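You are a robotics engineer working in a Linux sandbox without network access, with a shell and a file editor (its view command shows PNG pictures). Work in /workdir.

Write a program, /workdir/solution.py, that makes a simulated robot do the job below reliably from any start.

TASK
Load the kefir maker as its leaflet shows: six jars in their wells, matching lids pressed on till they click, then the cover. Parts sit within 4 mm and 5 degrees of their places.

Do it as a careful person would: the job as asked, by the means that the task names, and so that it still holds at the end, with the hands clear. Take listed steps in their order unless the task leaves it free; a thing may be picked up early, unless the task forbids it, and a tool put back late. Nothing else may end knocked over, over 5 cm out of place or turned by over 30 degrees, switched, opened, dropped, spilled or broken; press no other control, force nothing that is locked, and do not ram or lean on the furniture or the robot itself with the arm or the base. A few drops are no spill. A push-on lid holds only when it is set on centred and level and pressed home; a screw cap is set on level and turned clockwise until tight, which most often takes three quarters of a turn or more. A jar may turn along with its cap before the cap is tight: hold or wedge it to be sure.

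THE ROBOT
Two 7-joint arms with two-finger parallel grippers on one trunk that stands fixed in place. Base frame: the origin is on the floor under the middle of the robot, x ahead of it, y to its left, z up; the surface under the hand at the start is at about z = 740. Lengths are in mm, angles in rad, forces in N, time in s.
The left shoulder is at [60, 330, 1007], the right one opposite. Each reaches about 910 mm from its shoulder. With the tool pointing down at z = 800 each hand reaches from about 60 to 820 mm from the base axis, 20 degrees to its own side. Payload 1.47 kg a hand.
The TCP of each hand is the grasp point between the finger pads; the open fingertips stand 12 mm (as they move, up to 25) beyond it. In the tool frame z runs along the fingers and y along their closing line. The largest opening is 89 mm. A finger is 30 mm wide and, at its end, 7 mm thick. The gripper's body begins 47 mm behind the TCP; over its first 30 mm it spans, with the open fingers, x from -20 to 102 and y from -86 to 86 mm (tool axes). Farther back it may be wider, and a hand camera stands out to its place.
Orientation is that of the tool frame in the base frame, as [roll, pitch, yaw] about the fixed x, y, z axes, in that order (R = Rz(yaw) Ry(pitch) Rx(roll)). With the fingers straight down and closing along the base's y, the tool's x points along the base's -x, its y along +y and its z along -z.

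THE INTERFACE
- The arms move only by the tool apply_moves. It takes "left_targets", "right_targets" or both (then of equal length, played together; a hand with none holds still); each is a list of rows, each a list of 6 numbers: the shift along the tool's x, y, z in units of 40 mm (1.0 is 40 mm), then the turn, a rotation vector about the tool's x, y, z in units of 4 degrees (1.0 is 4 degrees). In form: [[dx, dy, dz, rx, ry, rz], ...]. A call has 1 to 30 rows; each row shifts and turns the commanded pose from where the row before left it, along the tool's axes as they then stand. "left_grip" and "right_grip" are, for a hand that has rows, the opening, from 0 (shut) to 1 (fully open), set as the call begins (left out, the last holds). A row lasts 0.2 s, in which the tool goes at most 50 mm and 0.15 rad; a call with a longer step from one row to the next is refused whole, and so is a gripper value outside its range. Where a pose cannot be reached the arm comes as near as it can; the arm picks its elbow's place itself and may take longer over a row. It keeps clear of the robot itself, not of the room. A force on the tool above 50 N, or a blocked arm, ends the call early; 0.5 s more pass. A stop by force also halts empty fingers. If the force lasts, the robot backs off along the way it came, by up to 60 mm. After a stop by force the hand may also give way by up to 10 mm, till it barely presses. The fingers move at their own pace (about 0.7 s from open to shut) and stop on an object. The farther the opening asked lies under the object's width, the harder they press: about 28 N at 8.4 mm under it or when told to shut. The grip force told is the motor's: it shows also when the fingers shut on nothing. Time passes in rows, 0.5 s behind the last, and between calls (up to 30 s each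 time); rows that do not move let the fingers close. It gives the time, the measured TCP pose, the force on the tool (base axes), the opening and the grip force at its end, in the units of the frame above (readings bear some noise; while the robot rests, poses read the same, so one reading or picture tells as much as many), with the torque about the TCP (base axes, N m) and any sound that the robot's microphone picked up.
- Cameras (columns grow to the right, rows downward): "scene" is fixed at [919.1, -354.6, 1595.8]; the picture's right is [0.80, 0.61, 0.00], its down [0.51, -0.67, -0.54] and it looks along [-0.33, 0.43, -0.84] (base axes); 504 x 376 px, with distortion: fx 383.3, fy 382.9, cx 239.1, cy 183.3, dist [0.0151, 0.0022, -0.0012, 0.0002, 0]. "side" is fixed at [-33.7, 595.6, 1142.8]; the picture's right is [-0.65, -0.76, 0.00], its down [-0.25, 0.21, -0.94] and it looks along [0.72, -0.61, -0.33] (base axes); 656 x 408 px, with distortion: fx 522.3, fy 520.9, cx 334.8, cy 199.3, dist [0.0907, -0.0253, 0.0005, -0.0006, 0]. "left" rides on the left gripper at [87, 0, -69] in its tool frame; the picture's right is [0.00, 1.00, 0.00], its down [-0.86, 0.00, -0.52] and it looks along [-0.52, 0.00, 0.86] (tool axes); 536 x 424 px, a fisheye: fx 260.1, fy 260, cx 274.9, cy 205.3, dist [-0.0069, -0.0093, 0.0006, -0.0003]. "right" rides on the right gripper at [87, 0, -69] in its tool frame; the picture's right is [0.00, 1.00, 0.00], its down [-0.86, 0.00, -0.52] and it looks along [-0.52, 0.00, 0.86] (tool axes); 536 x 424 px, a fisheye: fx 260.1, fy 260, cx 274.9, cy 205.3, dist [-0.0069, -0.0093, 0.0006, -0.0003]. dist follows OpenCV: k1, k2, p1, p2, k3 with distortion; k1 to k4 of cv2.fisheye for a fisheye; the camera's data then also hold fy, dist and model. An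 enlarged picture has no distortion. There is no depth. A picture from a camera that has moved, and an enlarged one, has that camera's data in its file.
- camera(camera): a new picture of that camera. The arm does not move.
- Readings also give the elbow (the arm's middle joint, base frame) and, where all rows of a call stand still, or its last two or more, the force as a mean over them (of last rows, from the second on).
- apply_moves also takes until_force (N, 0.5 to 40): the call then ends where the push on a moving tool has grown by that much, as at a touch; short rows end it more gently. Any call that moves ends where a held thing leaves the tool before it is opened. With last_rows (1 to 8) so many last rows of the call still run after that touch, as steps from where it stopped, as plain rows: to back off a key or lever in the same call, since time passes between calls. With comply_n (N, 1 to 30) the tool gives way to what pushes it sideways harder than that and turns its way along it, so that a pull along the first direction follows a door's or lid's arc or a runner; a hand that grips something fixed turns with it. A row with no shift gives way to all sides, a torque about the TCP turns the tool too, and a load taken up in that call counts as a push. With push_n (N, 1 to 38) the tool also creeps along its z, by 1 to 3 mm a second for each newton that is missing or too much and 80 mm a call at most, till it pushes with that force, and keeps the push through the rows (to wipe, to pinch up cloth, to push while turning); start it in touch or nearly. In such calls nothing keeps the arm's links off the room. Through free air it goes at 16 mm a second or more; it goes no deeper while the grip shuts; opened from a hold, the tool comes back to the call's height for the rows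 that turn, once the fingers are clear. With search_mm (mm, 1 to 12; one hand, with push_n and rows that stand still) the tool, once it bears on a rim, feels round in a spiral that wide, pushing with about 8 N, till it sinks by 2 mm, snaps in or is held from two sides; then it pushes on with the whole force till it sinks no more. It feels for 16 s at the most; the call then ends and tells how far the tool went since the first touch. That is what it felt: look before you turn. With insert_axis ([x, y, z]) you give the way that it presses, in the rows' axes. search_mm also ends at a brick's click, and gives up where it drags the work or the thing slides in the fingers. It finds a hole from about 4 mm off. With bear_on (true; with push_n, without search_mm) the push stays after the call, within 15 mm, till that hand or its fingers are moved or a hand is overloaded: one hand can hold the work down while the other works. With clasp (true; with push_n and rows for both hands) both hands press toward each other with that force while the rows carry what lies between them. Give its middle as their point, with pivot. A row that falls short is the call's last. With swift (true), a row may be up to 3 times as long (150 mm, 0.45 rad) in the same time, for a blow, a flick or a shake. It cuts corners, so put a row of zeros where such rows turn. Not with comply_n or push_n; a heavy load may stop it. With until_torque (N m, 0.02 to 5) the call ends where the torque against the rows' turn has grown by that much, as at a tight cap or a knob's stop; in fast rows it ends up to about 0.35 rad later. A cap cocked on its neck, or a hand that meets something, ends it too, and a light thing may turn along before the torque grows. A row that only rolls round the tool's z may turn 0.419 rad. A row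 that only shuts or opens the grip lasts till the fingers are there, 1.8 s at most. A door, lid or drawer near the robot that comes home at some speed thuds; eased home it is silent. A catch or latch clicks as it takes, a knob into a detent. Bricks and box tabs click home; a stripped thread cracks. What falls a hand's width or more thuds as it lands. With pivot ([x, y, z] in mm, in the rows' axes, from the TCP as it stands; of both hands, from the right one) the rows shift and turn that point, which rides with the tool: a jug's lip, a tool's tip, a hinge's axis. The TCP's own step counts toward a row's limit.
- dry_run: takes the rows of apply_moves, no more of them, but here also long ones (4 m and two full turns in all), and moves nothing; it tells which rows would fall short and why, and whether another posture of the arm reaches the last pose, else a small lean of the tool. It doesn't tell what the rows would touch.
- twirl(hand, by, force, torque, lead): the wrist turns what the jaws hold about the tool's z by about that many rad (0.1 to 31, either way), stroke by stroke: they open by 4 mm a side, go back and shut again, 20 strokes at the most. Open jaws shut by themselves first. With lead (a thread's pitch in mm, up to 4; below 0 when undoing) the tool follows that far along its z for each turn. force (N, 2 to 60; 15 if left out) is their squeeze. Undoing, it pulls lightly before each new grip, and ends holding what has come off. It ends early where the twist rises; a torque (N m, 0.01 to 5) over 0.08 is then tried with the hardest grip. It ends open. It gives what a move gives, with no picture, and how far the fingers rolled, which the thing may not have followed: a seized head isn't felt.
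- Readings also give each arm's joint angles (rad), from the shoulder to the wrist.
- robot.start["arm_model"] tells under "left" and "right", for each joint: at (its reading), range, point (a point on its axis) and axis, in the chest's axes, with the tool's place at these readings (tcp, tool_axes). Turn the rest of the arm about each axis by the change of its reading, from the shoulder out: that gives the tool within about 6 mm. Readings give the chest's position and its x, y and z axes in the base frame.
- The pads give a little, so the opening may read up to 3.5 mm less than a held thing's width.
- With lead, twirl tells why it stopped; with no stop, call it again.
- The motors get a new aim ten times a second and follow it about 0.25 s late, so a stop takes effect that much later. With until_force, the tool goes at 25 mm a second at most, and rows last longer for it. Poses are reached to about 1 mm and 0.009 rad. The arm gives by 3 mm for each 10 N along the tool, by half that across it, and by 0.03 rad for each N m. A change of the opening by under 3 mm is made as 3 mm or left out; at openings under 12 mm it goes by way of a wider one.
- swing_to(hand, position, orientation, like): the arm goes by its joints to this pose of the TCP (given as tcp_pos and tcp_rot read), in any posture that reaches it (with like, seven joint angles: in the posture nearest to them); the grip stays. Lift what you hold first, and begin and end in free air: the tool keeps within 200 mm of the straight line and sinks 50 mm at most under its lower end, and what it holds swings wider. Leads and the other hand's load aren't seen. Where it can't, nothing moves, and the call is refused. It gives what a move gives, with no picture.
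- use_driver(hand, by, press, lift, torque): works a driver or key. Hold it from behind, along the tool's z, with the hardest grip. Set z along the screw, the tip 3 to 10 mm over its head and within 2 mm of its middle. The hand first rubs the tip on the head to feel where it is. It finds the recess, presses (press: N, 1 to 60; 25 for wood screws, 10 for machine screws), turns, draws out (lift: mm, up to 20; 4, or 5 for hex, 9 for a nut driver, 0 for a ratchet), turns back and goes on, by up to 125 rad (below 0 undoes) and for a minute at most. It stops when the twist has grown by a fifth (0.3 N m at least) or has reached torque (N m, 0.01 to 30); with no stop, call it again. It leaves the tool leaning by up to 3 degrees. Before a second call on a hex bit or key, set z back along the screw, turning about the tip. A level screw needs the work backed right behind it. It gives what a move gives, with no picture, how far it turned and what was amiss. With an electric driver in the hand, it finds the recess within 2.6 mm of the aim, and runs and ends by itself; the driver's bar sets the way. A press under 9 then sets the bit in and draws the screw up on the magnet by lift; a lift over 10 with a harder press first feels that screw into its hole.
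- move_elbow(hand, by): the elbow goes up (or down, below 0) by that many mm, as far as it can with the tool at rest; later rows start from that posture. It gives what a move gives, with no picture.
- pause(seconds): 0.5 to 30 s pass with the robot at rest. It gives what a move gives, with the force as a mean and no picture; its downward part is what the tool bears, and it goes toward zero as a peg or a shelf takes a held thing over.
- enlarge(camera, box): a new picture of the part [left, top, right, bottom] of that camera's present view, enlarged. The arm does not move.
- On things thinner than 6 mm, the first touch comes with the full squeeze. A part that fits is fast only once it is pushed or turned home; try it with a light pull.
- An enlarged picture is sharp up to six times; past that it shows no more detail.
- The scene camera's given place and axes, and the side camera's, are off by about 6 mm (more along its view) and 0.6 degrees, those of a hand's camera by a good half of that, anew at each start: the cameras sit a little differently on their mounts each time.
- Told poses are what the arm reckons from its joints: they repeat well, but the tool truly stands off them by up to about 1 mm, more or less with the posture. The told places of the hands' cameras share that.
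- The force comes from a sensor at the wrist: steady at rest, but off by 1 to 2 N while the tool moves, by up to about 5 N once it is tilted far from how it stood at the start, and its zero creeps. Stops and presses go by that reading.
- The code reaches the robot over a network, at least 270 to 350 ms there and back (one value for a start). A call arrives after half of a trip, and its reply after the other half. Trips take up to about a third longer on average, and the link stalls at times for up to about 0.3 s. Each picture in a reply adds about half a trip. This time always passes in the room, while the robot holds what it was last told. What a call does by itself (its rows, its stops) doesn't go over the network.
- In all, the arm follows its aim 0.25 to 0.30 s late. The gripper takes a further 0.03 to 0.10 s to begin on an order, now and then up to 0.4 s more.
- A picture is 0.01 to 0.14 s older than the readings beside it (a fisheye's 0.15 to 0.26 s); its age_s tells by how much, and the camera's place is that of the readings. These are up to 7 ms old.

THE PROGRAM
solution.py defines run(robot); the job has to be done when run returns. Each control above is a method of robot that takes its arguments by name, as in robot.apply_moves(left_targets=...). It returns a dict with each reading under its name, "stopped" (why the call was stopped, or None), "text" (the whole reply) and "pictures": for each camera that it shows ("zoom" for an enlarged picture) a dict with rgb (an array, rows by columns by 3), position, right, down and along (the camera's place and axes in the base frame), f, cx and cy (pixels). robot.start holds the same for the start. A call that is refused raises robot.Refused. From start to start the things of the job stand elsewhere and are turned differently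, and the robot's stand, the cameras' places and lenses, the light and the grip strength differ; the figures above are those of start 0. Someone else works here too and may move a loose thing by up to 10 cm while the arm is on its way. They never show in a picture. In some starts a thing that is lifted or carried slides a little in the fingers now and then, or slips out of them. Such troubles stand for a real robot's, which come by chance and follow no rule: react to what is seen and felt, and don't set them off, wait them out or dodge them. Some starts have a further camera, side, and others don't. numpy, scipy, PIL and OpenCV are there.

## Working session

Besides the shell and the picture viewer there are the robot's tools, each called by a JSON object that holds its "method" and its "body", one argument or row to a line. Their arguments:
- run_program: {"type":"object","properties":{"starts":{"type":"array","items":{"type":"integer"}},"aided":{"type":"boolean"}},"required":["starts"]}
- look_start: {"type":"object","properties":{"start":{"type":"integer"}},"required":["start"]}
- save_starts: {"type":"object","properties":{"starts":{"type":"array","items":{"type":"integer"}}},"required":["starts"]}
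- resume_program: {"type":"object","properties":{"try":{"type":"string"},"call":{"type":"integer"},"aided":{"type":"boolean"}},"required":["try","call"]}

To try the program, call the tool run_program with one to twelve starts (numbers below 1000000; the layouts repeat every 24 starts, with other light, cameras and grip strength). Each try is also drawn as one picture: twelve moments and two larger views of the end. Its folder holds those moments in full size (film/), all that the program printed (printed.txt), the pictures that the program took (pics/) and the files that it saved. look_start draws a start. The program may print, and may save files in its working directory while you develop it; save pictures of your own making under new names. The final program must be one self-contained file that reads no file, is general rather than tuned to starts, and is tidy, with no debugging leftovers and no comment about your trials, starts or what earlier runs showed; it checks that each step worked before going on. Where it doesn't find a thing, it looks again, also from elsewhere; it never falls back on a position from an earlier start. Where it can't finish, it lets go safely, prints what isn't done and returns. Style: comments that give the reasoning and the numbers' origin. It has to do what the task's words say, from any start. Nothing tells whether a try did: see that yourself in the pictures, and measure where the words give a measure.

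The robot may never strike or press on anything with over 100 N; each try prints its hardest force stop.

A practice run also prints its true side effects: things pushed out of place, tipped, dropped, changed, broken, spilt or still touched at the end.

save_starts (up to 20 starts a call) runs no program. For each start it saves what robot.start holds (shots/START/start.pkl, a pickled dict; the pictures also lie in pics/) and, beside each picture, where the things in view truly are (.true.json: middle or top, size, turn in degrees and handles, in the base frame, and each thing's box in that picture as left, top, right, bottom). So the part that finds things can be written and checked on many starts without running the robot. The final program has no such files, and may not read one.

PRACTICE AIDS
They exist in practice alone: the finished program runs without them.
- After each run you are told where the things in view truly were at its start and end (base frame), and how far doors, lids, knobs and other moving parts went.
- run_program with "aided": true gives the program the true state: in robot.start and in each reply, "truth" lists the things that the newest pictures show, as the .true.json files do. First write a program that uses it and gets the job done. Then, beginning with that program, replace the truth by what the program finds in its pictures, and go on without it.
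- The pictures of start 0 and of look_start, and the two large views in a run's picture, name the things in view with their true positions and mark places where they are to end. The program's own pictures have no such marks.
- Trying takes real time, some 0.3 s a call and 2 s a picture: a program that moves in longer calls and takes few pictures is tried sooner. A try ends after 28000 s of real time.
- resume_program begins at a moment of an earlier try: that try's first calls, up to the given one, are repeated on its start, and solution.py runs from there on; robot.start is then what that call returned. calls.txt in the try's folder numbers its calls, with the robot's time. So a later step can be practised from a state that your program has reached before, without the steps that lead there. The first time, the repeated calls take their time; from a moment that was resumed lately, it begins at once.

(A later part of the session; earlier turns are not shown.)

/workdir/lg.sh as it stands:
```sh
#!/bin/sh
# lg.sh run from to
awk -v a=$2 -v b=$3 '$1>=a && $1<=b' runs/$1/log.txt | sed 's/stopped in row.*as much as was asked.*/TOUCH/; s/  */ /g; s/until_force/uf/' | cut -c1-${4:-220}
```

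{"method": "run_program", "body": {
  "starts": [25,26,27,28],
  "aided": true
}}

```text
start 25: the program ran to its end; ended at 2415 s after 1040 calls; force stops 0; side effects: none; picture: runs/023_start25/film.png
truly, at the start (base frame, mm): kefir maker middle [457.0, 58.0, 767.0], turned -151.0 degrees; kefir maker cover middle [785.0, 202.0, 782.0], turned -91.0 degrees; cherry kefir jar middle [672.0, -86.0, 775.0], turned 62.0 degrees; cherry kefir jar middle [826.0, -342.0, 775.0], turned 87.0 degrees; plain kefir jar middle [448.0, -280.0, 775.0], turned -111.0 degrees; plain kefir jar middle [501.0, -188.0, 775.0], turned -13.0 degrees; apricot kefir jar middle [755.0, -178.0, 775.0], turned -22.0 degrees; apricot kefir jar middle [608.0, -219.0, 775.0], turned 0.0 degrees; kefir jar lid middle [635.0, 259.0, 747.0], turned 110.0 degrees; kefir jar lid middle [540.0, 327.0, 747.0], turned 8.0 degrees; kefir jar lid middle [741.0, 19.0, 747.0], turned 115.0 degrees; kefir jar lid middle [627.0, 350.0, 747.0], turned 169.0 degrees; kefir jar lid middle [445.0, 275.0, 747.0], turned -4.0 degrees; kefir jar lid middle [655.0, 51.0, 747.0], turned -175.0 degrees; corner post middle [510.0, -362.0, 797.0], turned -90.0 degrees; corner post middle [510.0, -404.0, 797.0], turned -90.0 degrees
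truly, at the end (base frame, mm): kefir maker middle [457.0, 58.0, 767.0], turned -151.0 degrees; kefir maker cover middle [785.0, 202.0, 782.0], turned -91.0 degrees; cherry kefir jar middle [538.0, 62.0, 793.0], turned 62.0 degrees; cherry kefir jar middle [504.0, 124.0, 793.0], turned 75.0 degrees; plain kefir jar middle [441.0, 90.0, 793.0], turned -112.0 degrees; plain kefir jar middle [474.0, 27.0, 793.0], turned -70.0 degrees; apricot kefir jar middle [377.0, 56.0, 793.0], turned 22.0 degrees; apricot kefir jar middle [412.0, -8.0, 793.0], turned 1.0 degrees; kefir jar lid middle [504.0, 124.0, 825.0], turned 102.0 degrees; kefir jar lid middle [783.0, -118.0, 747.0], turned -35.0 degrees; kefir jar lid middle [741.0, 19.0, 747.0], turned 115.0 degrees; kefir jar lid middle [627.0, 350.0, 747.0], turned 169.0 degrees; kefir jar lid middle [445.0, 275.0, 747.0], turned -4.0 degrees; kefir jar lid middle [655.0, 51.0, 747.0], turned -175.0 degrees; corner post middle [510.0, -446.0, 797.0], turned -90.0 degrees; corner post middle [510.0, -488.0, 797.0], turned -90.0 degrees
180 z0 | 862:pink lid lies upside down. | 911:pink lid lies upside down. | lid 180/180 z0 | 1064:pink lid lies upside down. | 1113:pink lid lies upside down. | lid 180/180 z0 | 1266:pink lid lies upside down. | 1314:pink lid lies upside down. | lid 180/0 z0 | 1466:pink lid lies upside down. | 1516:pink lid lies upside down. | lid 180/180 z0 | 1678:pink lid lies upside down. | 1729:pink lid lies upside down. | lid 180/180 z0 | 1890:pink lid lies upside down. | 1942:pink lid lies upside down. | lid 180/180 z0 | 2097:pink lid lies upside down. | 2149:pink lid lies upside down. | lid 180/180 z0 | lid 90/95 z-11 | 2407:pink lid lies upside down. | 2414:Not in place: pink lid, white lid, white lid |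 elbow 1077

start 26: the program ran to its end; ended at 1604 s after 686 calls; force stops 0; side effects: none; picture: runs/023_start26/film.png
truly, at the start (base frame, mm): kefir maker middle [554.0, -46.0, 767.0], turned -89.0 degrees; kefir maker cover middle [740.0, 155.0, 782.0], turned -90.0 degrees; cherry kefir jar middle [410.0, -165.0, 775.0], turned 170.0 degrees; cherry kefir jar middle [689.0, -237.0, 775.0], turned -148.0 degrees; plain kefir jar middle [538.0, -232.0, 775.0], turned -99.0 degrees; plain kefir jar middle [783.0, -145.0, 775.0], turned -158.0 degrees; apricot kefir jar middle [692.0, -338.0, 775.0], turned 155.0 degrees; apricot kefir jar middle [402.0, -261.0, 775.0], turned 68.0 degrees; kefir jar lid middle [606.0, 166.0, 747.0], turned 86.0 degrees; kefir jar lid middle [526.0, 261.0, 747.0], turned 88.0 degrees; kefir jar lid middle [461.0, 143.0, 747.0], turned -7.0 degrees; kefir jar lid middle [602.0, 268.0, 747.0], turned 90.0 degrees; kefir jar lid middle [779.0, -62.0, 747.0], turned -167.0 degrees; kefir jar lid middle [381.0, 247.0, 747.0], turned -59.0 degrees; corner post middle [460.0, -412.0, 797.0], turned -90.0 degrees; corner post middle [460.0, -454.0, 797.0], turned -90.0 degrees
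truly, at the end (base frame, mm): kefir maker middle [554.0, -46.0, 767.0], turned -89.0 degrees; kefir maker cover middle [555.0, -47.0, 829.0], turned -89.0 degrees; cherry kefir jar middle [516.0, 25.0, 793.0], turned 147.0 degrees; cherry kefir jar middle [589.0, 27.0, 793.0], turned -148.0 degrees; plain kefir jar middle [519.0, -46.0, 793.0], turned -99.0 degrees; plain kefir jar middle [590.0, -45.0, 793.0], turned -135.0 degrees; apricot kefir jar middle [591.0, -117.0, 793.0], turned 147.0 degrees; apricot kefir jar middle [519.0, -119.0, 793.0], turned 139.0 degrees; kefir jar lid middle [589.0, 27.0, 825.0], turned 101.0 degrees; kefir jar lid middle [516.0, 25.0, 825.0], turned 72.0 degrees; kefir jar lid middle [519.0, -46.0, 825.0], turned -16.0 degrees; kefir jar lid middle [590.0, -45.0, 825.0], turned 97.0 degrees; kefir jar lid middle [591.0, -117.0, 825.0], turned 171.0 degrees; kefir jar lid middle [519.0, -119.0, 825.0], turned -126.0 degrees; corner post middle [460.0, -454.0, 797.0], turned -90.0 degrees; corner post middle [460.0, -412.0, 797.0], turned -90.0 degrees
DROP | jar 90/86 z-8 | 385:white jar is not between fingers. | DROP | DROP | 639:right arm fell short by 195 mm. | jar 0/1 z0 | DROP | jar 90/89 z-11 | 909:fingers met something on their way to yellow | jar 90/89 z-11 | DROP | jar 90/89 z-4 | 1603:The kefir maker is loaded and covered. | elbow 910

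start 27: the program ran to its end; ended at 2518 s after 1068 calls; force stops 0; side effects: none; picture: runs/023_start27/film.png
truly, at the start (base frame, mm): kefir maker middle [464.0, -48.0, 767.0], turned 1.0 degrees; kefir maker cover middle [738.0, 161.0, 782.0], turned -88.0 degrees; cherry kefir jar middle [624.0, -270.0, 775.0], turned -117.0 degrees; cherry kefir jar middle [641.0, -180.0, 775.0], turned 177.0 degrees; plain kefir jar middle [722.0, -152.0, 775.0], turned 57.0 degrees; plain kefir jar middle [644.0, -51.0, 775.0], turned 47.0 degrees; apricot kefir jar middle [741.0, -281.0, 775.0], turned -170.0 degrees; apricot kefir jar middle [419.0, -300.0, 775.0], turned -164.0 degrees; kefir jar lid middle [753.0, -28.0, 747.0], turned 143.0 degrees; kefir jar lid middle [346.0, 219.0, 747.0], turned 51.0 degrees; kefir jar lid middle [407.0, 108.0, 747.0], turned 105.0 degrees; kefir jar lid middle [515.0, 228.0, 747.0], turned -135.0 degrees; kefir jar lid middle [520.0, 96.0, 747.0], turned -119.0 degrees; kefir jar lid middle [602.0, 112.0, 747.0], turned 90.0 degrees; corner post middle [460.0, -412.0, 797.0], turned -90.0 degrees; corner post middle [460.0, -454.0, 797.0], turned -90.0 degrees
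truly, at the end (base frame, mm): kefir maker middle [465.0, -48.0, 767.0], turned 1.0 degrees; kefir maker cover middle [738.0, 161.0, 782.0], turned -88.0 degrees; cherry kefir jar middle [536.0, -10.0, 793.0], turned -98.0 degrees; cherry kefir jar middle [538.0, -83.0, 793.0], turned 177.0 degrees; plain kefir jar middle [466.0, -84.0, 793.0], turned 57.0 degrees; plain kefir jar middle [463.0, -11.0, 793.0], turned 42.0 degrees; apricot kefir jar middle [392.0, -13.0, 793.0], turned 145.0 degrees; apricot kefir jar middle [394.0, -84.0, 793.0], turned -167.0 degrees; kefir jar lid middle [538.0, -83.0, 825.0], turned 165.0 degrees; kefir jar lid middle [536.0, -10.0, 825.0], turned 59.0 degrees; kefir jar lid middle [466.0, -84.0, 825.0], turned 97.0 degrees; kefir jar lid middle [371.0, -281.0, 747.0], turned -58.0 degrees; kefir jar lid middle [520.0, 96.0, 747.0], turned -119.0 degrees; kefir jar lid middle [602.0, 112.0, 747.0], turned 90.0 degrees; corner post middle [460.0, -454.0, 797.0], turned -90.0 degrees; corner post middle [460.0, -412.0, 797.0], turned -90.0 degrees
 down. | 1473:white lid lies upside down. | lid 180/180 z0 | 1578:held thing left tool; commanded pose is now  | 1635:white lid lies upside down. | 1689:white lid lies upside down. | 1756:right arm fell short by 196 mm. | 1824:right arm fell short by 199 mm. | 1893:right arm fell short by 194 mm. | 1963:right arm fell short by 199 mm. | 2032:right arm fell short by 189 mm. | 2101:right arm fell short by 194 mm. | 2170:right arm fell short by 201 mm. | 2239:right arm fell short by 197 mm. | 2308:right arm fell short by 196 mm. | 2377:right arm fell short by 201 mm. | 2444:right arm fell short by 196 mm. | 2512:right arm fell short by 201 mm. | 2517:Not in place: white lid, yellow lid, yellow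  | elbow 910

start 28: the program ran to its end; ended at 1061 s after 477 calls; force stops 0; side effects: none; picture: runs/023_start28/film.png
truly, at the start (base frame, mm): kefir maker middle [496.0, -2.0, 767.0], turned 179.0 degrees; kefir maker cover middle [841.0, 208.0, 782.0], turned -91.0 degrees; cherry kefir jar middle [593.0, -183.0, 775.0], turned -71.0 degrees; cherry kefir jar middle [717.0, -52.0, 775.0], turned -138.0 degrees; plain kefir jar middle [702.0, -255.0, 775.0], turned 60.0 degrees; plain kefir jar middle [805.0, -160.0, 775.0], turned -4.0 degrees; apricot kefir jar middle [591.0, -283.0, 775.0], turned 39.0 degrees; apricot kefir jar middle [846.0, -336.0, 775.0], turned -149.0 degrees; kefir jar lid middle [511.0, 265.0, 747.0], turned 82.0 degrees; kefir jar lid middle [601.0, 265.0, 747.0], turned 100.0 degrees; kefir jar lid middle [620.0, 167.0, 747.0], turned 85.0 degrees; kefir jar lid middle [689.0, 268.0, 747.0], turned 67.0 degrees; kefir jar lid middle [523.0, 167.0, 747.0], turned 136.0 degrees; kefir jar lid middle [831.0, -68.0, 747.0], turned 150.0 degrees; corner post middle [560.0, -362.0, 797.0], turned -90.0 degrees; corner post middle [560.0, -404.0, 797.0], turned -90.0 degrees
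truly, at the end (base frame, mm): kefir maker middle [496.0, -2.0, 767.0], turned 179.0 degrees; kefir maker cover middle [496.0, -4.0, 829.0], turned 179.0 degrees; cherry kefir jar middle [567.0, -39.0, 793.0], turned -71.0 degrees; cherry kefir jar middle [568.0, 33.0, 793.0], turned -101.0 degrees; plain kefir jar middle [497.0, 35.0, 793.0], turned 55.0 degrees; plain kefir jar middle [495.0, -38.0, 793.0], turned 26.0 degrees; apricot kefir jar middle [423.0, -37.0, 793.0], turned 94.0 degrees; apricot kefir jar middle [426.0, 36.0, 793.0], turned -179.0 degrees; kefir jar lid middle [568.0, 33.0, 825.0], turned 82.0 degrees; kefir jar lid middle [567.0, -39.0, 825.0], turned 108.0 degrees; kefir jar lid middle [497.0, 35.0, 825.0], turned -122.0 degrees; kefir jar lid middle [495.0, -38.0, 825.0], turned 53.0 degrees; kefir jar lid middle [423.0, -37.0, 825.0], turned 121.0 degrees; kefir jar lid middle [426.0, 36.0, 825.0], turned -173.0 degrees; corner post middle [560.0, -446.0, 797.0], turned -90.0 degrees; corner post middle [560.0, -488.0, 797.0], turned -90.0 degrees
DROP | DROP | jar 90/91 z-4 | DROP | DROP | DROP | 1060:The kefir maker is loaded and covered. | elbow 1078
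```

```bash
cd /workdir && sh lg.sh 023_start25 560 1120 260 | grep -v "shot\|fit_maker\|spot_maker" | head -90
```

```text
 560.1 insert P[503.9 124. 844.1]/-15/0
 562.2 l {'uf': 6.0} [505.9 123.7 844.6] F [-0.3, -0.1, 0.7] op 54.3 28.0 TOUCH
 562.2 inserted [ 2. -0.3 0.5]
 565.5 measure [pink lid[503.5 124.7 817.5], 6.00] => pink lid[503.5 124.6 817.5]
 571.4 l {'uf': 26.0} [506.6 124.1 857.3] F [-0.1, 0.2, 0.8] op 16.0 0.0 snap TOUCH
 573.2 ** The pink lid is in place.
 578.4 choose => plan 38 left pink lid[540. 326. 740.] P[540. 326. 765.2]/-75/0 -> pink lid[537.6 61.1 817. ] P[537.6 61.1 842.2]/-105/0
 583.3 measure [pink lid[540. 326. 740.], 12.00] => pink lid[540.1 327.4 740. ]
 589.2 l {'uf': 6.0} [539.8 328.7 765.4] F [-0.2, -0.1, 0.7] op 62.7 0.0 
 589.2 measure [pink lid[540.1 327.4 740. ], 5.00] => pink lid[540.1 327.3 740. ]
 591.4 l {'left_grip': 0.0} [539.8 328.7 765.7] F [-0.2, -0.1, 0.8] op 53.6 27.4 
 595.0 DROP pink lid 14 15 [556.9 146.9 871.8]
 599.1 l {'left_grip': 0.0} [557.5 137.6 871.8] F [-0.3, -0.1, 0.3] op 0.0 22.7 
 599.1 ** Looking again, for drop.
 636.0 measure [cover[784.6 201.1 740. ], 6.00] => cover[784.7 201.1 740. ]
 636.0 find_parts [F[457. 58.4 740.1]/-151.5] => [white lid[742. 18. 740.], cover[784.7 201.1 740. ], yellow lid[656. 50. 740.], white lid[626. 348. 740.], yellow lid[444. 274. 740.], pink lid[632. 178. 740.]]
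 649.4 choose => plan 16 left pink lid[632. 178. 740.] P[632. 178. 765.2]/-15/0 -> pink lid[537.5 61.1 817.1] P[537.5 61.1 842.3]/-15/0
 653.1 measure [pink lid[632. 178. 740.], 12.00] => pink lid[634. 180.1 740. ]
 653.1 ** Looking again, for the pink lid lies upside down.
 688.6 measure [cover[784.5 201.2 740. ], 6.00] => cover[784.5 201.3 740. ]
 688.6 find_parts [F[457.2 58.4 740. ]/-151.5] => [white lid[742. 20. 740.], white lid[628. 348. 740.], cover[784.5 201.3 740. ], yellow lid[656. 50. 740.], yellow lid[444. 274. 740.], pink lid[632. 180. 740.]]
 697.9 choose => plan 34 right pink lid[632. 180. 740.] P[630.8 178.4 769. ]/53/20 -> pink lid[537.7 61.1 817. ] P[537.2 59.2 846. ]/75/20
 703.0 measure [pink lid[632. 180. 740.], 12.00] => pink lid[634.1 180.6 740. ]
 703.0 ** Looking again, for the pink lid lies upside down.
 739.9 measure [cover[784.9 201.2 740. ], 6.00] => cover[784.9 201.2 740. ]
 739.9 find_parts [F[457.3 58.4 739.9]/-151.5] => [white lid[742. 18. 740.], cover[784.9 201.2 740. ], white lid[626. 348. 740.], yellow lid[656. 50. 740.], yellow lid[444. 274. 740.], pink lid[632. 180. 740.]]
 739.9 spot_strays [F[457.3 58.4 739.9]/-151.5] => [pink lid[631. 178.8 757.4] lean 169.2, pink lid[631.7 181.5 763.2] lean 165.9, pink lid[631.6 168.1 767. ] lean 131.7]
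 771.8 measure_stray [pink lid[631. 178.8 757.4] lean 169.2] => pink lid[635. 179. 755.] lean 180.0
 771.8 truth kefir jar lid [634.0, 180.0, 747.0] 180 err [ 1. -1. 0.5]
 783.1 choose => plan 185 left pink lid[635. 179. 755.] lean 180.0 P[631. 188.4 767.1]/-68/60 -> pink lid[ 552.9 -141.9 766.6] lean 80.0 P[ 539.6 -145.5 774.6]/-165/-40
 793.3 l {'uf': 6.0} [631.1 189.2 765.2] F [0.4, -1.3, 0.3] op 69.9 0.0 
 795.0 l {'left_grip': 0.0} [631.1 189.3 765.4] F [0.5, -1.3, 0.2] op 54.3 27.6 
 806.0 LOW ELBOW left [67.1, 41.0, 1077.1] [539.8, -145.7, 774.8] [ -82.3 -71.2 119.9 89.4 28.5 34. -118.3]
 806.0 l {'uf': 6.0} [ 539.8 -145.7 774.8] F [0.8, 0.2, 0.3] op 54.3 27.7 TOUCH
 807.2 LOW ELBOW left [67.1, 41.0, 1077.1] [539.8, -145.6, 774.8] [ -82.3 -71.2 119.9 89.4 28.5 34. -118.3]
 809.7 ** Looking again, for the pink lid had to be set down anew.
 848.5 measure [cover[784.9 201. 740. ], 6.00] => cover[784.9 201. 740. ]
 848.5 find_parts [F[457.2 58.2 740. ]/-151.5] => [white lid[742. 18. 740.], cover[784.9 201. 740. ], yellow lid[656. 50. 740.], white lid[628. 348. 740.], yellow lid[444. 274. 740.], pink lid[ 594. -126. 740.]]
 857.7 choose => plan 16 right pink lid[ 594. -126. 740.] P[ 594. -126. 765.2]/75/0 -> pink lid[537.7 60.9 817. ] P[537.7 60.9 842.2]/75/0
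 862.2 measure [pink lid[ 594. -126. 740.], 12.00] => pink lid[ 595.3 -123.2 740. ]
 862.2 ** Looking again, for the pink lid lies upside down.
 897.9 measure [cover[784.9 200.9 740. ], 6.00] => cover[784.9 200.9 740. ]
 897.9 find_parts [F[457.3 58.3 740.2]/-151.6] => [white lid[742. 18. 740.], white lid[628. 348. 740.], cover[784.9 200.9 740. ], yellow lid[656. 50. 740.], pink lid[ 594. -126. 740.], yellow lid[444. 274. 740.]]
 906.4 choose => plan 20 left pink lid[ 594. -126. 740.] P[ 593.2 -125.5 767.5]/-30/10 -> pink lid[537.7 60.9 817.2] P[536.9 61.1 844.7]/-15/10
 911.5 measure [pink lid[ 594. -126. 740.], 12.00] => pink lid[ 594.3 -127.1 740. ]
 911.5 ** Looking again, for the pink lid lies upside down.
 947.5 measure [cover[784.6 201.7 740. ], 6.00] => cover[784.6 201.7 740. ]
 947.5 find_parts [F[457. 58.6 740.1]/-151.5] => [white lid[740. 20. 740.], cover[784.6 201.7 740. ], white lid[626. 350. 740.], yellow lid[654. 50. 740.], yellow lid[444. 274. 740.], pink lid[ 594. -126. 740.]]
 947.5 spot_strays [F[457. 58.6 740.1]/-151.5] => [pink lid[ 594.7 -126.6 745.5] lean 8.0, pink lid[ 594.9 -121.8 760.2] lean 162.3, pink lid[ 592.5 -125.7 746.5] lean 7.2, pink lid[541.7 61.8 805.7] lean 48.8]
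 978.1 measure_stray [pink lid[ 594.7 -126.6 745.5] lean 8.0] => pink lid[ 594.9 -128.5 755. ] lean 180.0
 978.1 truth kefir jar lid [594.0, -127.0, 747.0] 180 err [ 0.9 -1.5 0.5]
 990.1 choose => plan 163 right pink lid[ 594.9 -128.5 755. ] lean 180.0 P[ 585.5 -132.4 767.1]/22/60 -> pink lid[ 467.1 -228.1 766.6] lean 80.0 P[ 480.4 -224.5 774.6]/15/-40
1001.1 r {'uf': 6.0} [ 586.2 -132.9 765.8] F [-0.3, -0.8, 3.0] op 69.9 0.1 
1003.0 r {'right_grip': 0.0} [ 586.2 -133. 766.1] F [-0.3, -0.7, 3.0] op 54.0 27.6 
1013.0 r {'uf': 6.0} [ 480.8 -224.6 774.5] F [0.3, -0.8, 0.7] op 54.0 27.8 TOUCH
1016.7 ** Looking again, for the pink lid had to be set down anew.
1051.1 measure [cover[784.8 201.1 740. ], 6.00] => cover[784.8 201.1 740. ]
1051.1 find_parts [F[457.1 58.3 740.1]/-151.6] => [white lid[742. 18. 740.], white lid[626. 348. 740.], cover[784.8 201.1 740. ], yellow lid[656. 50. 740.], yellow lid[444. 274. 740.], pink lid[ 420. -230. 740.]]
1059.2 choose => plan 18 left pink lid[ 420. -230. 740.] P[ 420. -230. 765.2]/-105/0 -> pink lid[537.6 60.9 817.1] P[537.6 60.9 842.3]/-105/0
1064.9 measure [pink lid[ 420. -230. 740.], 12.00] => pink lid[ 420.4 -231.9 740. ]
1064.9 ** Looking again, for the pink lid lies upside down.
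1101.3 measure [cover[784.5 201.3 740. ], 6.00] => cover[784.5 201.3 740. ]
1101.3 find_parts [F[457.2 58.5 740. ]/-151.6] => [white lid[742. 18. 740.], cover[784.5 201.3 740. ], white lid[626. 348. 740.], yellow lid[654. 52. 740.], yellow lid[444. 274. 740.], pink lid[ 422. -232. 740.]]
1109.3 choose => plan 19 right pink lid[ 422. -232. 740.] P[ 422. -232. 765.2]/15/0 -> pink lid[537.6 61.1 817. ] P[537.6 61.1 842.2]/75/0
1113.0 measure [pink lid[ 422. -232. 740.], 12.00] => pink lid[ 419.8 -231.9 740. ]
1113.0 ** Looking again, for the pink lid lies upside down.
```

```bash
cd /workdir && grep -n "LOW ELBOW" runs/023_start26/log.txt | head -5;  sh lg.sh 023_start26 560 660 260 | grep -v "shot\|fit_maker\|spot_maker" | head -40; echo; sh lg.sh 023_start27 1300 1830 260 | grep -v "shot\|fit_maker\|spot_maker" | head -90
```

```text
192: 638.5 LOW ELBOW right [-49.8, -589.9, 911.9] [307.9, -275.7, 935.3] [  59.7 -116.   -44.5  181.4  -69.    90.4   42.3]
193: 639.5 LOW ELBOW right [-49.0, -591.1, 915.0] [306.8, -276.4, 936.5] [  60.  -115.6  -43.4  181.2  -68.2   90.6   42.6]
195: 640.6 LOW ELBOW right [-49.0, -591.1, 915.0] [306.7, -276.4, 936.4] [  60.  -115.6  -43.5  181.2  -68.2   90.6   42.6]
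196: 641.9 LOW ELBOW right [-50.9, -588.9, 910.9] [306.7, -276.4, 936.4] [  59.4 -116.3  -44.   181.4  -68.2   90.6   42.2]
320:1188.0 LOW ELBOW right [22.0, -621.0, 1053.9] [428.8, -263.0, 775.8] [  73.6  -75.9 -118.2  159.1    3.8    6.5 -117.8]
 568.9 l {'uf': 6.0} [ 407.6 -259. 824.3] F [0.0, 0.6, -1.6] op 45.5 27.7 TOUCH
 610.2 measure [cover[739.4 155.4 740. ], 6.00] => cover[739.4 155.4 740. ]
 610.2 find_parts [F[553.7 -45.9 740.6]/-89.2] => [white lid[462. 144. 740.], yellow jar[ 692. -338. 740.], white lid[602. 270. 740.], pink lid[606. 166. 740.], pink lid[526. 262. 740.], cover[739.4 155.4 740. ], yellow lid[380. 246. 740.], yellow lid[778. -62
 610.2 spot_strays [F[553.7 -45.9 740.6]/-89.2] => [yellow jar[ 409.2 -253.9 745.4]]
 638.5 LOW ELBOW right [-49.8, -589.9, 911.9] [307.9, -275.7, 935.3] [ 59.7 -116. -44.5 181.4 -69. 90.4 42.3]
 639.5 LOW ELBOW right [-49.0, -591.1, 915.0] [306.8, -276.4, 936.5] [ 60. -115.6 -43.4 181.2 -68.2 90.6 42.6]
 639.5 ** Looking again, for the right arm fell short by 195 mm.
 640.6 LOW ELBOW right [-49.0, -591.1, 915.0] [306.7, -276.4, 936.4] [ 60. -115.6 -43.5 181.2 -68.2 90.6 42.6]
 641.9 LOW ELBOW right [-50.9, -588.9, 910.9] [306.7, -276.4, 936.4] [ 59.4 -116.3 -44. 181.4 -68.2 90.6 42.2]

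1333.0 measure_stray [white lid[ 673. -223.7 767. ] lean 92.8] => white lid[ 672.1 -222. 767. ] lean 90.1
1333.0 truth kefir jar lid [680.0, -223.0, 767.0] 90 err [-0.4 0.1 0. ]
1344.2 choose => plan 118 right white lid[ 672.1 -222. 767. ] lean 90.1 P[ 679.6 -222.9 777.2]/-7/0 -> white lid[ 532.7 -259.1 766.6] lean 80.1 P[ 538.2 -259.8 777.9]/-7/10
1353.0 r {'uf': 6.0} [ 678.7 -221. 778.7] F [-0.1, 0.3, -0.2] op 69.9 0.1 
1355.0 r {'right_grip': 0.0} [ 678.7 -221.1 778.9] F [-0.1, 0.3, -0.2] op 53.5 27.7 
1363.2 r {'uf': 6.0} [ 538. -258.1 777.4] F [-0.3, 0.4, 1.2] op 53.5 27.8 TOUCH
1367.4 ** Looking again, for the white lid had to be set down anew.
1402.8 measure [cover[737.9 161.3 740. ], 6.00] => cover[737.9 161.2 740. ]
1402.8 find_parts [F[464.5 -47.7 739.9]/-178.7] => [cover[737.9 161.2 740. ], yellow lid[600. 112. 740.], white lid[ 576. -282. 740.], yellow lid[520. 96. 740.]]
1415.4 choose => plan 17 right white lid[ 576. -282. 740.] P[ 576. -282. 765.2]/53/0 -> white lid[463.7 -11.7 816.9] P[463.7 -11.7 842.1]/45/0
1419.4 measure [white lid[ 576. -282. 740.], 12.00] => white lid[ 575.3 -280.1 740. ]
1419.4 ** Looking again, for the white lid lies upside down.
1456.5 measure [cover[738.2 161.4 740. ], 6.00] => cover[738.1 161.4 740. ]
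1456.5 find_parts [F[464.7 -47.6 739.9]/-178.7] => [cover[738.1 161.4 740. ], yellow lid[602. 112. 740.], white lid[ 576. -282. 740.], yellow lid[520. 96. 740.]]
1469.5 choose => plan 28 right white lid[ 576. -282. 740.] P[ 576. -282. 765.2]/-45/0 -> white lid[463.9 -11.6 816.9] P[463.9 -11.6 842.1]/-45/0
1473.8 measure [white lid[ 576. -282. 740.], 12.00] => white lid[ 575.4 -279.8 740. ]
1473.8 ** Looking again, for the white lid lies upside down.
1512.2 measure [cover[737.6 161.3 740. ], 6.00] => cover[737.6 161.3 740. ]
1512.2 find_parts [F[464.4 -47.7 739.9]/-178.6] => [yellow lid[600. 112. 740.], yellow lid[520. 96. 740.], white lid[ 576. -282. 740.], cover[737.6 161.3 740. ]]
1512.2 spot_strays [F[464.4 -47.7 739.9]/-178.6] => [white lid[ 575. -277.4 745.8] lean 9.4, white lid[455.3 -7.6 815.4] lean 128.4, white lid[ 555.7 -438.1 796.8] lean 85.6, white lid[ 607.5 -455.2 796.8] lean 93.2, white lid[178.2 247.1 766.7] lean 121.7]
1547.5 measure_stray [white lid[ 575. -277.4 745.8] lean 9.4] => white lid[ 575.6 -279.9 755. ] lean 180.0
1547.5 truth kefir jar lid [576.0, -280.0, 747.0] 180 err [-0.4 0.1 0.5]
1558.6 choose => plan 173 right white lid[ 575.6 -279.9 755. ] lean 180.0 P[ 565.4 -279.9 767.1]/0/60 -> white lid[ 427.1 -268.1 766.4] lean 80.0 P[ 440.4 -264.5 774.3]/15/-40
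1569.2 r {'uf': 6.0} [ 566.7 -279. 766.7] F [0.8, 0.9, 0.4] op 69.5 0.1 
1571.2 r {'right_grip': 0.0} [ 566.7 -279. 767. ] F [1.0, 1.0, 0.7] op 54.4 27.7 
1578.2 r {} [ 441.5 -264. 856.6] F [0.7, -0.1, 0.6] op 0.0 20.8 thud stopped in row 25 (right hand): the held thing left the tool; the commanded pose is now the measured one
1578.2 ** Looking again, for the right arm stopped: stopped in row 25 (right hand): the held thing left the tool; the commanded pose is now the measured one.
1618.7 measure [cover[737.6 161.2 740. ], 6.00] => cover[737.6 161.2 740. ]
1618.7 find_parts [F[464.3 -47.7 740.1]/-178.6] => [cover[737.6 161.2 740. ], yellow lid[600. 112. 740.], yellow lid[520. 96. 740.], white lid[ 370. -282. 740.]]
1631.6 choose => plan 17 right white lid[ 370. -282. 740.] P[ 370. -282. 765.2]/22/0 -> white lid[463.4 -11.7 817.1] P[463.4 -11.7 842.3]/45/0
1635.5 measure [white lid[ 370. -282. 740.], 12.00] => white lid[ 370.2 -280.7 740. ]
1635.5 ** Looking again, for the white lid lies upside down.
1673.1 measure [cover[737.9 161.3 740. ], 6.00] => cover[737.9 161.2 740. ]
1673.1 find_parts [F[464.6 -47.7 740.1]/-178.6] => [yellow lid[520. 96. 740.], cover[737.9 161.2 740. ], yellow lid[600. 112. 740.], white lid[ 368. -280. 740.]]
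1682.0 choose => plan 24 left white lid[ 368. -280. 740.] P[ 368. -280. 765.2]/-68/0 -> white lid[463.7 -11.7 817.1] P[463.7 -11.7 842.4]/-45/0
1689.1 measure [white lid[ 368. -280. 740.], 12.00] => white lid[ 370.9 -280.5 740. ]
1689.1 ** Looking again, for the white lid lies upside down.
1730.1 measure [cover[737.8 161.2 740. ], 6.00] => cover[737.8 161.3 740. ]
1730.1 find_parts [F[464.4 -47.7 739.9]/-178.6] => [cover[737.8 161.3 740. ], yellow lid[600. 112. 740.], yellow lid[520. 96. 740.], white lid[ 370. -282. 740.]]
1730.1 spot_strays [F[464.4 -47.7 739.9]/-178.6] => [white lid[ 371. -278.9 746.6] lean 11.7, white lid[182.7 192.2 773.1] lean 120.7, white lid[ 449.7 -445.4 792.9] lean 83.4, white lid[ 557.8 -460.8 788.2] lean 83.8, white lid[ 467.8 -404.7 821.1] lean 86.0]
1755.6 LOW ELBOW right [-48.0, -592.0, 914.9] [308.8, -282.9, 935.4] [ 60.2 -115.5 -43.4 181.1 -69.2 91.8 46. ]
1756.7 LOW ELBOW right [-48.0, -590.9, 914.8] [306.5, -283.3, 936.5] [ 60.3 -115.7 -42.3 181.1 -68.2 92.1 46. ]
1756.7 ** Looking again, for the right arm fell short by 196 mm.
1757.8 LOW ELBOW right [-48.0, -590.9, 914.8] [306.5, -283.3, 936.5] [ 60.3 -115.7 -42.3 181.1 -68.2 92.1 46. ]
1759.1 LOW ELBOW right [-48.0, -590.9, 914.8] [306.5, -283.3, 936.5] [ 60.3 -115.7 -42.3 181.1 -68.2 92.1 46. ]
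1794.5 measure [cover[738. 161.2 740. ], 6.00] => cover[738. 161.3 740. ]
1794.5 find_parts [F[464.4 -48. 739.9]/-178.7] => [cover[738. 161.3 740. ], yellow lid[602. 112. 740.], yellow lid[520. 96. 740.], white lid[ 368. -280. 740.]]
1794.5 spot_strays [F[464.4 -48. 739.9]/-178.7] => [white lid[ 369.9 -279.6 744.2] lean 12.5, white lid[ 506.7 -479.5 798.3] lean 90.3, white lid[179.2 118.3 766.4] lean 125.6, white lid[174.5 250.9 759.2] lean 127.3, white lid[ 621. -454.4 795. ] lean 92.4]
1823.6 LOW ELBOW right [-108.0, -556.1, 910.8] [312.2, -314.9, 935.6] [ 45.4 -116. -46.9 181.3 -66.5 87.1 33.3]
1824.7 LOW ELBOW right [-108.1, -555.9, 912.1] [310.6, -315.7, 937.0] [ 45.7 -115.9 -45.7 181.1 -65.4 87.4 33.4]
1824.7 ** Looking again, for the right arm fell short by 199 mm.
1825.8 LOW ELBOW right [-107.9, -557.0, 911.9] [310.5, -315.7, 936.9] [ 45.7 -115.8 -45.7 181.1 -65.4 87.4 33.4]
1827.1 LOW ELBOW right [-108.9, -555.8, 910.9] [310.6, -315.8, 937.0] [ 45.5 -116. -46.3 180.9 -65.3 87.4 33.3]
```

```bash
cd /workdir && sh lg.sh 023_start26 250 572 240 | grep -v "shot\|fit_maker\|spot_maker\|cover\[7\|insert\|sight\|measure_held" | head -60; echo ...; sh lg.sh 023_start26 780 1060 240 | grep -v "shot\|fit_maker\|spot_maker\|cover\[7\|insert\|sight\|measure_held" | head -50
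```

```text
 253.2 r {'uf': 6.0} [383.2 14.6 787.2] F [0.3, 0.4, 0.3] op 52.8 27.9 TOUCH
 256.9 ** Looking again, for the pink jar had to be set down anew.
 295.4 find_parts [F[553.6 -45.6 740.4]/-89.2] => [white lid[462. 144. 740.], pink jar[384. 4. 740.], yellow jar[ 692. -338. 740.], pink lid[606. 166. 740.], white lid[602. 270. 740.], pink lid[526. 262. 740.], white jar[ 538. -232. 740.], 
 307.1 choose => plan 4 left pink jar[384. 4. 740.] P[384. 4. 806.5]/7/0 -> pink jar[516.6 25.8 758.4] P[516.6 25.8 824.9]/7/0
 311.7 measure [pink jar[384. 4. 740.], 12.00] => pink jar[385.6 4.6 740. ]
 315.9 l {'uf': 6.0} [386.5 3.1 806.9] F [-0.3, -0.3, 0.5] op 62.0 0.2 
 315.9 measure [pink jar[385.6 4.6 740. ], 5.00] => pink jar[385.7 4.5 740. ]
 318.2 l {'left_grip': 0.0} [386.6 3.3 807.3] F [-0.4, 0.0, 0.3] op 51.5 27.3 
 329.7 l {'uf': 6.0} [517.3 25.6 825.2] F [-0.5, 0.3, -2.0] op 51.5 28.1 TOUCH
 333.1 measure [pink jar[516.6 25.5 758.1], 6.00] => pink jar[516.6 25.2 758.1]
 333.1 ** The pink jar is in place.
 344.6 choose => plan 4 right white jar[ 538. -232. 740.] P[ 538. -232. 806.5]/60/0 -> white jar[517.8 -46.5 758. ] P[517.8 -46.5 824.5]/60/0
 348.8 measure [white jar[ 538. -232. 740.], 12.00] => white jar[ 538.9 -231.6 740. ]
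 352.9 r {'uf': 6.0} [ 539.5 -230.5 805.5] F [0.3, -0.3, 0.2] op 62.0 0.1 
 352.9 measure [white jar[ 538.9 -231.6 740. ], 5.00] => white jar[ 538.9 -231.8 740. ]
 355.2 r {'right_grip': 0.0} [ 539.4 -230.5 805.8] F [0.4, -0.3, 0.2] op 52.1 27.4 
 367.2 r {'uf': 6.0} [519.2 -44.2 823.9] F [0.1, -0.4, -2.0] op 52.1 27.8 TOUCH
 370.5 measure [white jar[518.2 -46.5 758.6], 6.00] => white jar[519.1 -45.4 758.6]
 370.5 ** The white jar is in place.
 376.5 choose => plan 41 right white jar[ 784. -144. 740.] P[ 782. -144.3 810.3]/7/20 -> white jar[590.2 -45.5 758. ] P[588.7 -46.9 828.3]/45/20
 381.0 measure [white jar[ 784. -144. 740.], 12.00] => white jar[ 783.9 -144.8 740. ]
 385.2 r {'uf': 6.0} [ 781.9 -145.9 810.1] F [0.3, -0.5, 0.2] op 62.0 0.0 
 385.2 measure [white jar[ 783.9 -144.8 740. ], 5.00] => None
 385.2 ** Looking again, for the white jar is not between the fingers.
 423.4 find_parts [F[553.7 -46.2 740.1]/-89.3] => [white lid[460. 142. 740.], white jar[ 692. -106. 740.], white lid[602. 268. 740.], yellow jar[ 402. -262. 740.], pink lid[606. 166. 740.], yellow jar[ 692. -338. 740.], pink lid[526. 260. 7
 438.0 choose => plan 11 right white jar[ 692. -106. 740.] P[ 692. -106. 806.5]/22/0 -> white jar[589.7 -45.8 758.1] P[589.7 -45.8 824.6]/45/0
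 442.4 measure [white jar[ 692. -106. 740.], 12.00] => white jar[ 693. -105.2 740. ]
 446.5 r {'uf': 6.0} [ 693. -104.7 807. ] F [0.4, 0.1, 0.3] op 62.0 0.1 
 446.5 measure [white jar[ 693. -105.2 740. ], 5.00] => white jar[ 691.7 -104.9 740. ]
 448.8 r {'right_grip': 0.0} [ 692.7 -104.8 806.9] F [0.2, 0.0, 0.0] op 52.1 28.0 
 461.0 r {'uf': 6.0} [589.6 -44.6 825. ] F [0.2, -0.5, -1.0] op 52.1 27.2 TOUCH
 464.4 measure [white jar[589.8 -45.7 758.6], 6.00] => white jar[590. -44.6 758.6]
 464.4 ** The white jar is in place.
 471.5 choose => plan 3 right yellow jar[ 402. -262. 740.] P[ 402. -262. 806.5]/7/0 -> yellow jar[ 519. -118.8 758. ] P[ 519. -118.8 824.5]/53/0
 475.8 measure [yellow jar[ 402. -262. 740.], 12.00] => yellow jar[ 403.5 -261.5 740. ]
 480.2 r {'uf': 6.0} [ 403.3 -262. 806.3] F [0.6, -0.2, -0.1] op 62.0 0.0 
 480.2 measure [yellow jar[ 403.5 -261.5 740. ], 5.00] => yellow jar[ 402.4 -261.5 740. ]
 482.6 r {'right_grip': 0.0} [ 403.1 -261.8 806.4] F [0.3, -0.2, 0.1] op 51.5 27.4 
 484.9 DROP yellow jar 7 14 [ 407.5 -256.7 911.9]
 486.3 r {'right_grip': 1.0} [ 437.7 -221.8 911.8] F [0.3, 0.1, -0.4] op 88.8 0.0 thud 
 489.1 r {'right_grip': 0.0} [ 437.5 -221.7 911.7] F [0.3, 0.0, -0.4] op 0.0 22.5 
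 489.1 ** Looking again, for drop.
 537.0 choose => plan 10 left yellow jar[ 406. -258. 740.] P[ 406. -258. 806.5]/-105/0 -> yellow jar[ 518.9 -118.6 758.4] P[ 518.9 -118.6 824.9]/-105/0
 542.8 measure [yellow jar[ 406. -258. 740.], 12.00] => yellow jar[ 406.3 -257.9 740. ]
 546.9 l {'uf': 6.0} [ 407.4 -259.1 805.8] F [0.1, 0.5, -0.1] op 62.0 0.1 
 546.9 measure [yellow jar[ 406.3 -257.9 740. ], 5.00] => yellow jar[ 406.4 -257.9 740. ]
 549.2 l {'left_grip': 0.0} [ 407.2 -259. 806.5] F [0.0, 0.5, 0.2] op 51.2 27.4 
 553.5 DROP yellow jar 17 17 [539.8 -42.6 912.5]
 558.6 l {'left_grip': 0.0} [539.6 -43.5 912.9] F [-0.3, 0.4, 2.4] op 45.5 28.1 
 558.6 ** Looking again, for drop.
 568.9 l {'uf': 6.0} [ 407.6 -259. 824.3] F [0.0, 0.6, -1.6] op 45.5 27.7 TOUCH
...
 799.0 choose => plan 3 right yellow jar[ 550. -290. 740.] P[ 550. -290. 806.5]/53/0 -> yellow jar[ 518.7 -118.1 758.4] P[ 518.7 -118.1 824.9]/53/0
 803.0 measure [yellow jar[ 550. -290. 740.], 12.00] => yellow jar[ 551. -289.8 740. ]
 807.3 r {'uf': 6.0} [ 549.6 -289.6 805.4] F [0.2, -0.7, 0.0] op 62.0 0.0 
 807.3 measure [yellow jar[ 551. -289.8 740. ], 5.00] => yellow jar[ 551. -290.1 740. ]
 809.7 r {'right_grip': 0.0} [ 549.5 -289.4 806.4] F [-0.6, -2.4, 2.3] op 51.5 27.8 
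 812.0 DROP yellow jar 7 13 [ 544.4 -282. 912. ]
 813.6 r {'right_grip': 1.0} [ 502.1 -223. 911.7] F [0.4, -0.7, 0.0] op 88.8 0.1 thud 
 816.4 r {'right_grip': 0.0} [ 502.5 -223.4 911.8] F [0.5, -0.7, -0.1] op 0.0 20.0 
 816.4 ** Looking again, for drop.
 853.2 spot_strays [F[553.7 -45.9 740.4]/-89.2] => [yellow jar[ 557.8 -297.4 769.9] lean 91.1, yellow jar[ 589.9 -342.3 769.6] lean 48.5]
 890.3 measure_stray [yellow jar[ 557.8 -297.4 769.9] lean 91.1] => yellow jar[ 556.9 -298.6 766. ] lean 88.7
 890.3 truth apricot kefir jar [578.0, -327.0, 766.0] 90 err [0.2 0. 0.7]
 900.6 choose => plan 32 right yellow jar[ 556.9 -298.6 766. ] lean 88.7 P[ 579.5 -328.6 781. ]/-53/-20 -> yellow jar[ 470.8 -260.1 740.6] lean 1.4 P[ 457.6 -252.9 778.2]/-30/70
 909.8 r {'uf': 6.0} [ 579.3 -327.8 788.8] F [-0.1, -0.4, -0.6] op 68.0 0.1 TOUCH
 909.8 ** Looking again, for the fingers met something on their way to the yellow jar.
 947.7 spot_strays [F[553.8 -46. 740.2]/-89.2] => [yellow jar[ 557.6 -297.5 769.9] lean 91.0, yellow jar[ 555.6 -304. 757.6] lean 46.9]
 984.8 measure_stray [yellow jar[ 557.6 -297.5 769.9] lean 91.0] => yellow jar[ 556.9 -298.6 765.9] lean 89.5
 984.8 truth apricot kefir jar [578.0, -327.0, 766.0] 90 err [0.3 0.1 0.2]
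 995.2 choose => plan 58 right yellow jar[ 556.9 -298.6 765.9] lean 89.5 P[ 579.5 -328.5 780.5]/-53/-20 -> yellow jar[ 470.4 -259.9 740.3] lean 0.7 P[ 457.6 -252.9 777.9]/-30/70
1005.3 r {'uf': 6.0} [ 579.8 -327.5 786.5] F [0.3, -0.9, -1.0] op 67.7 0.0 TOUCH
1008.5 r {'right_grip': 0.0} [ 578.9 -327.7 788.1] F [0.1, -0.9, -0.9] op 52.1 27.7 
1017.6 r {'uf': 6.0} [ 457.6 -252.6 776.6] F [0.5, -1.4, 0.6] op 52.1 27.4 TOUCH
1021.4 ** Looking again, for the yellow jar had to be set down anew.
```

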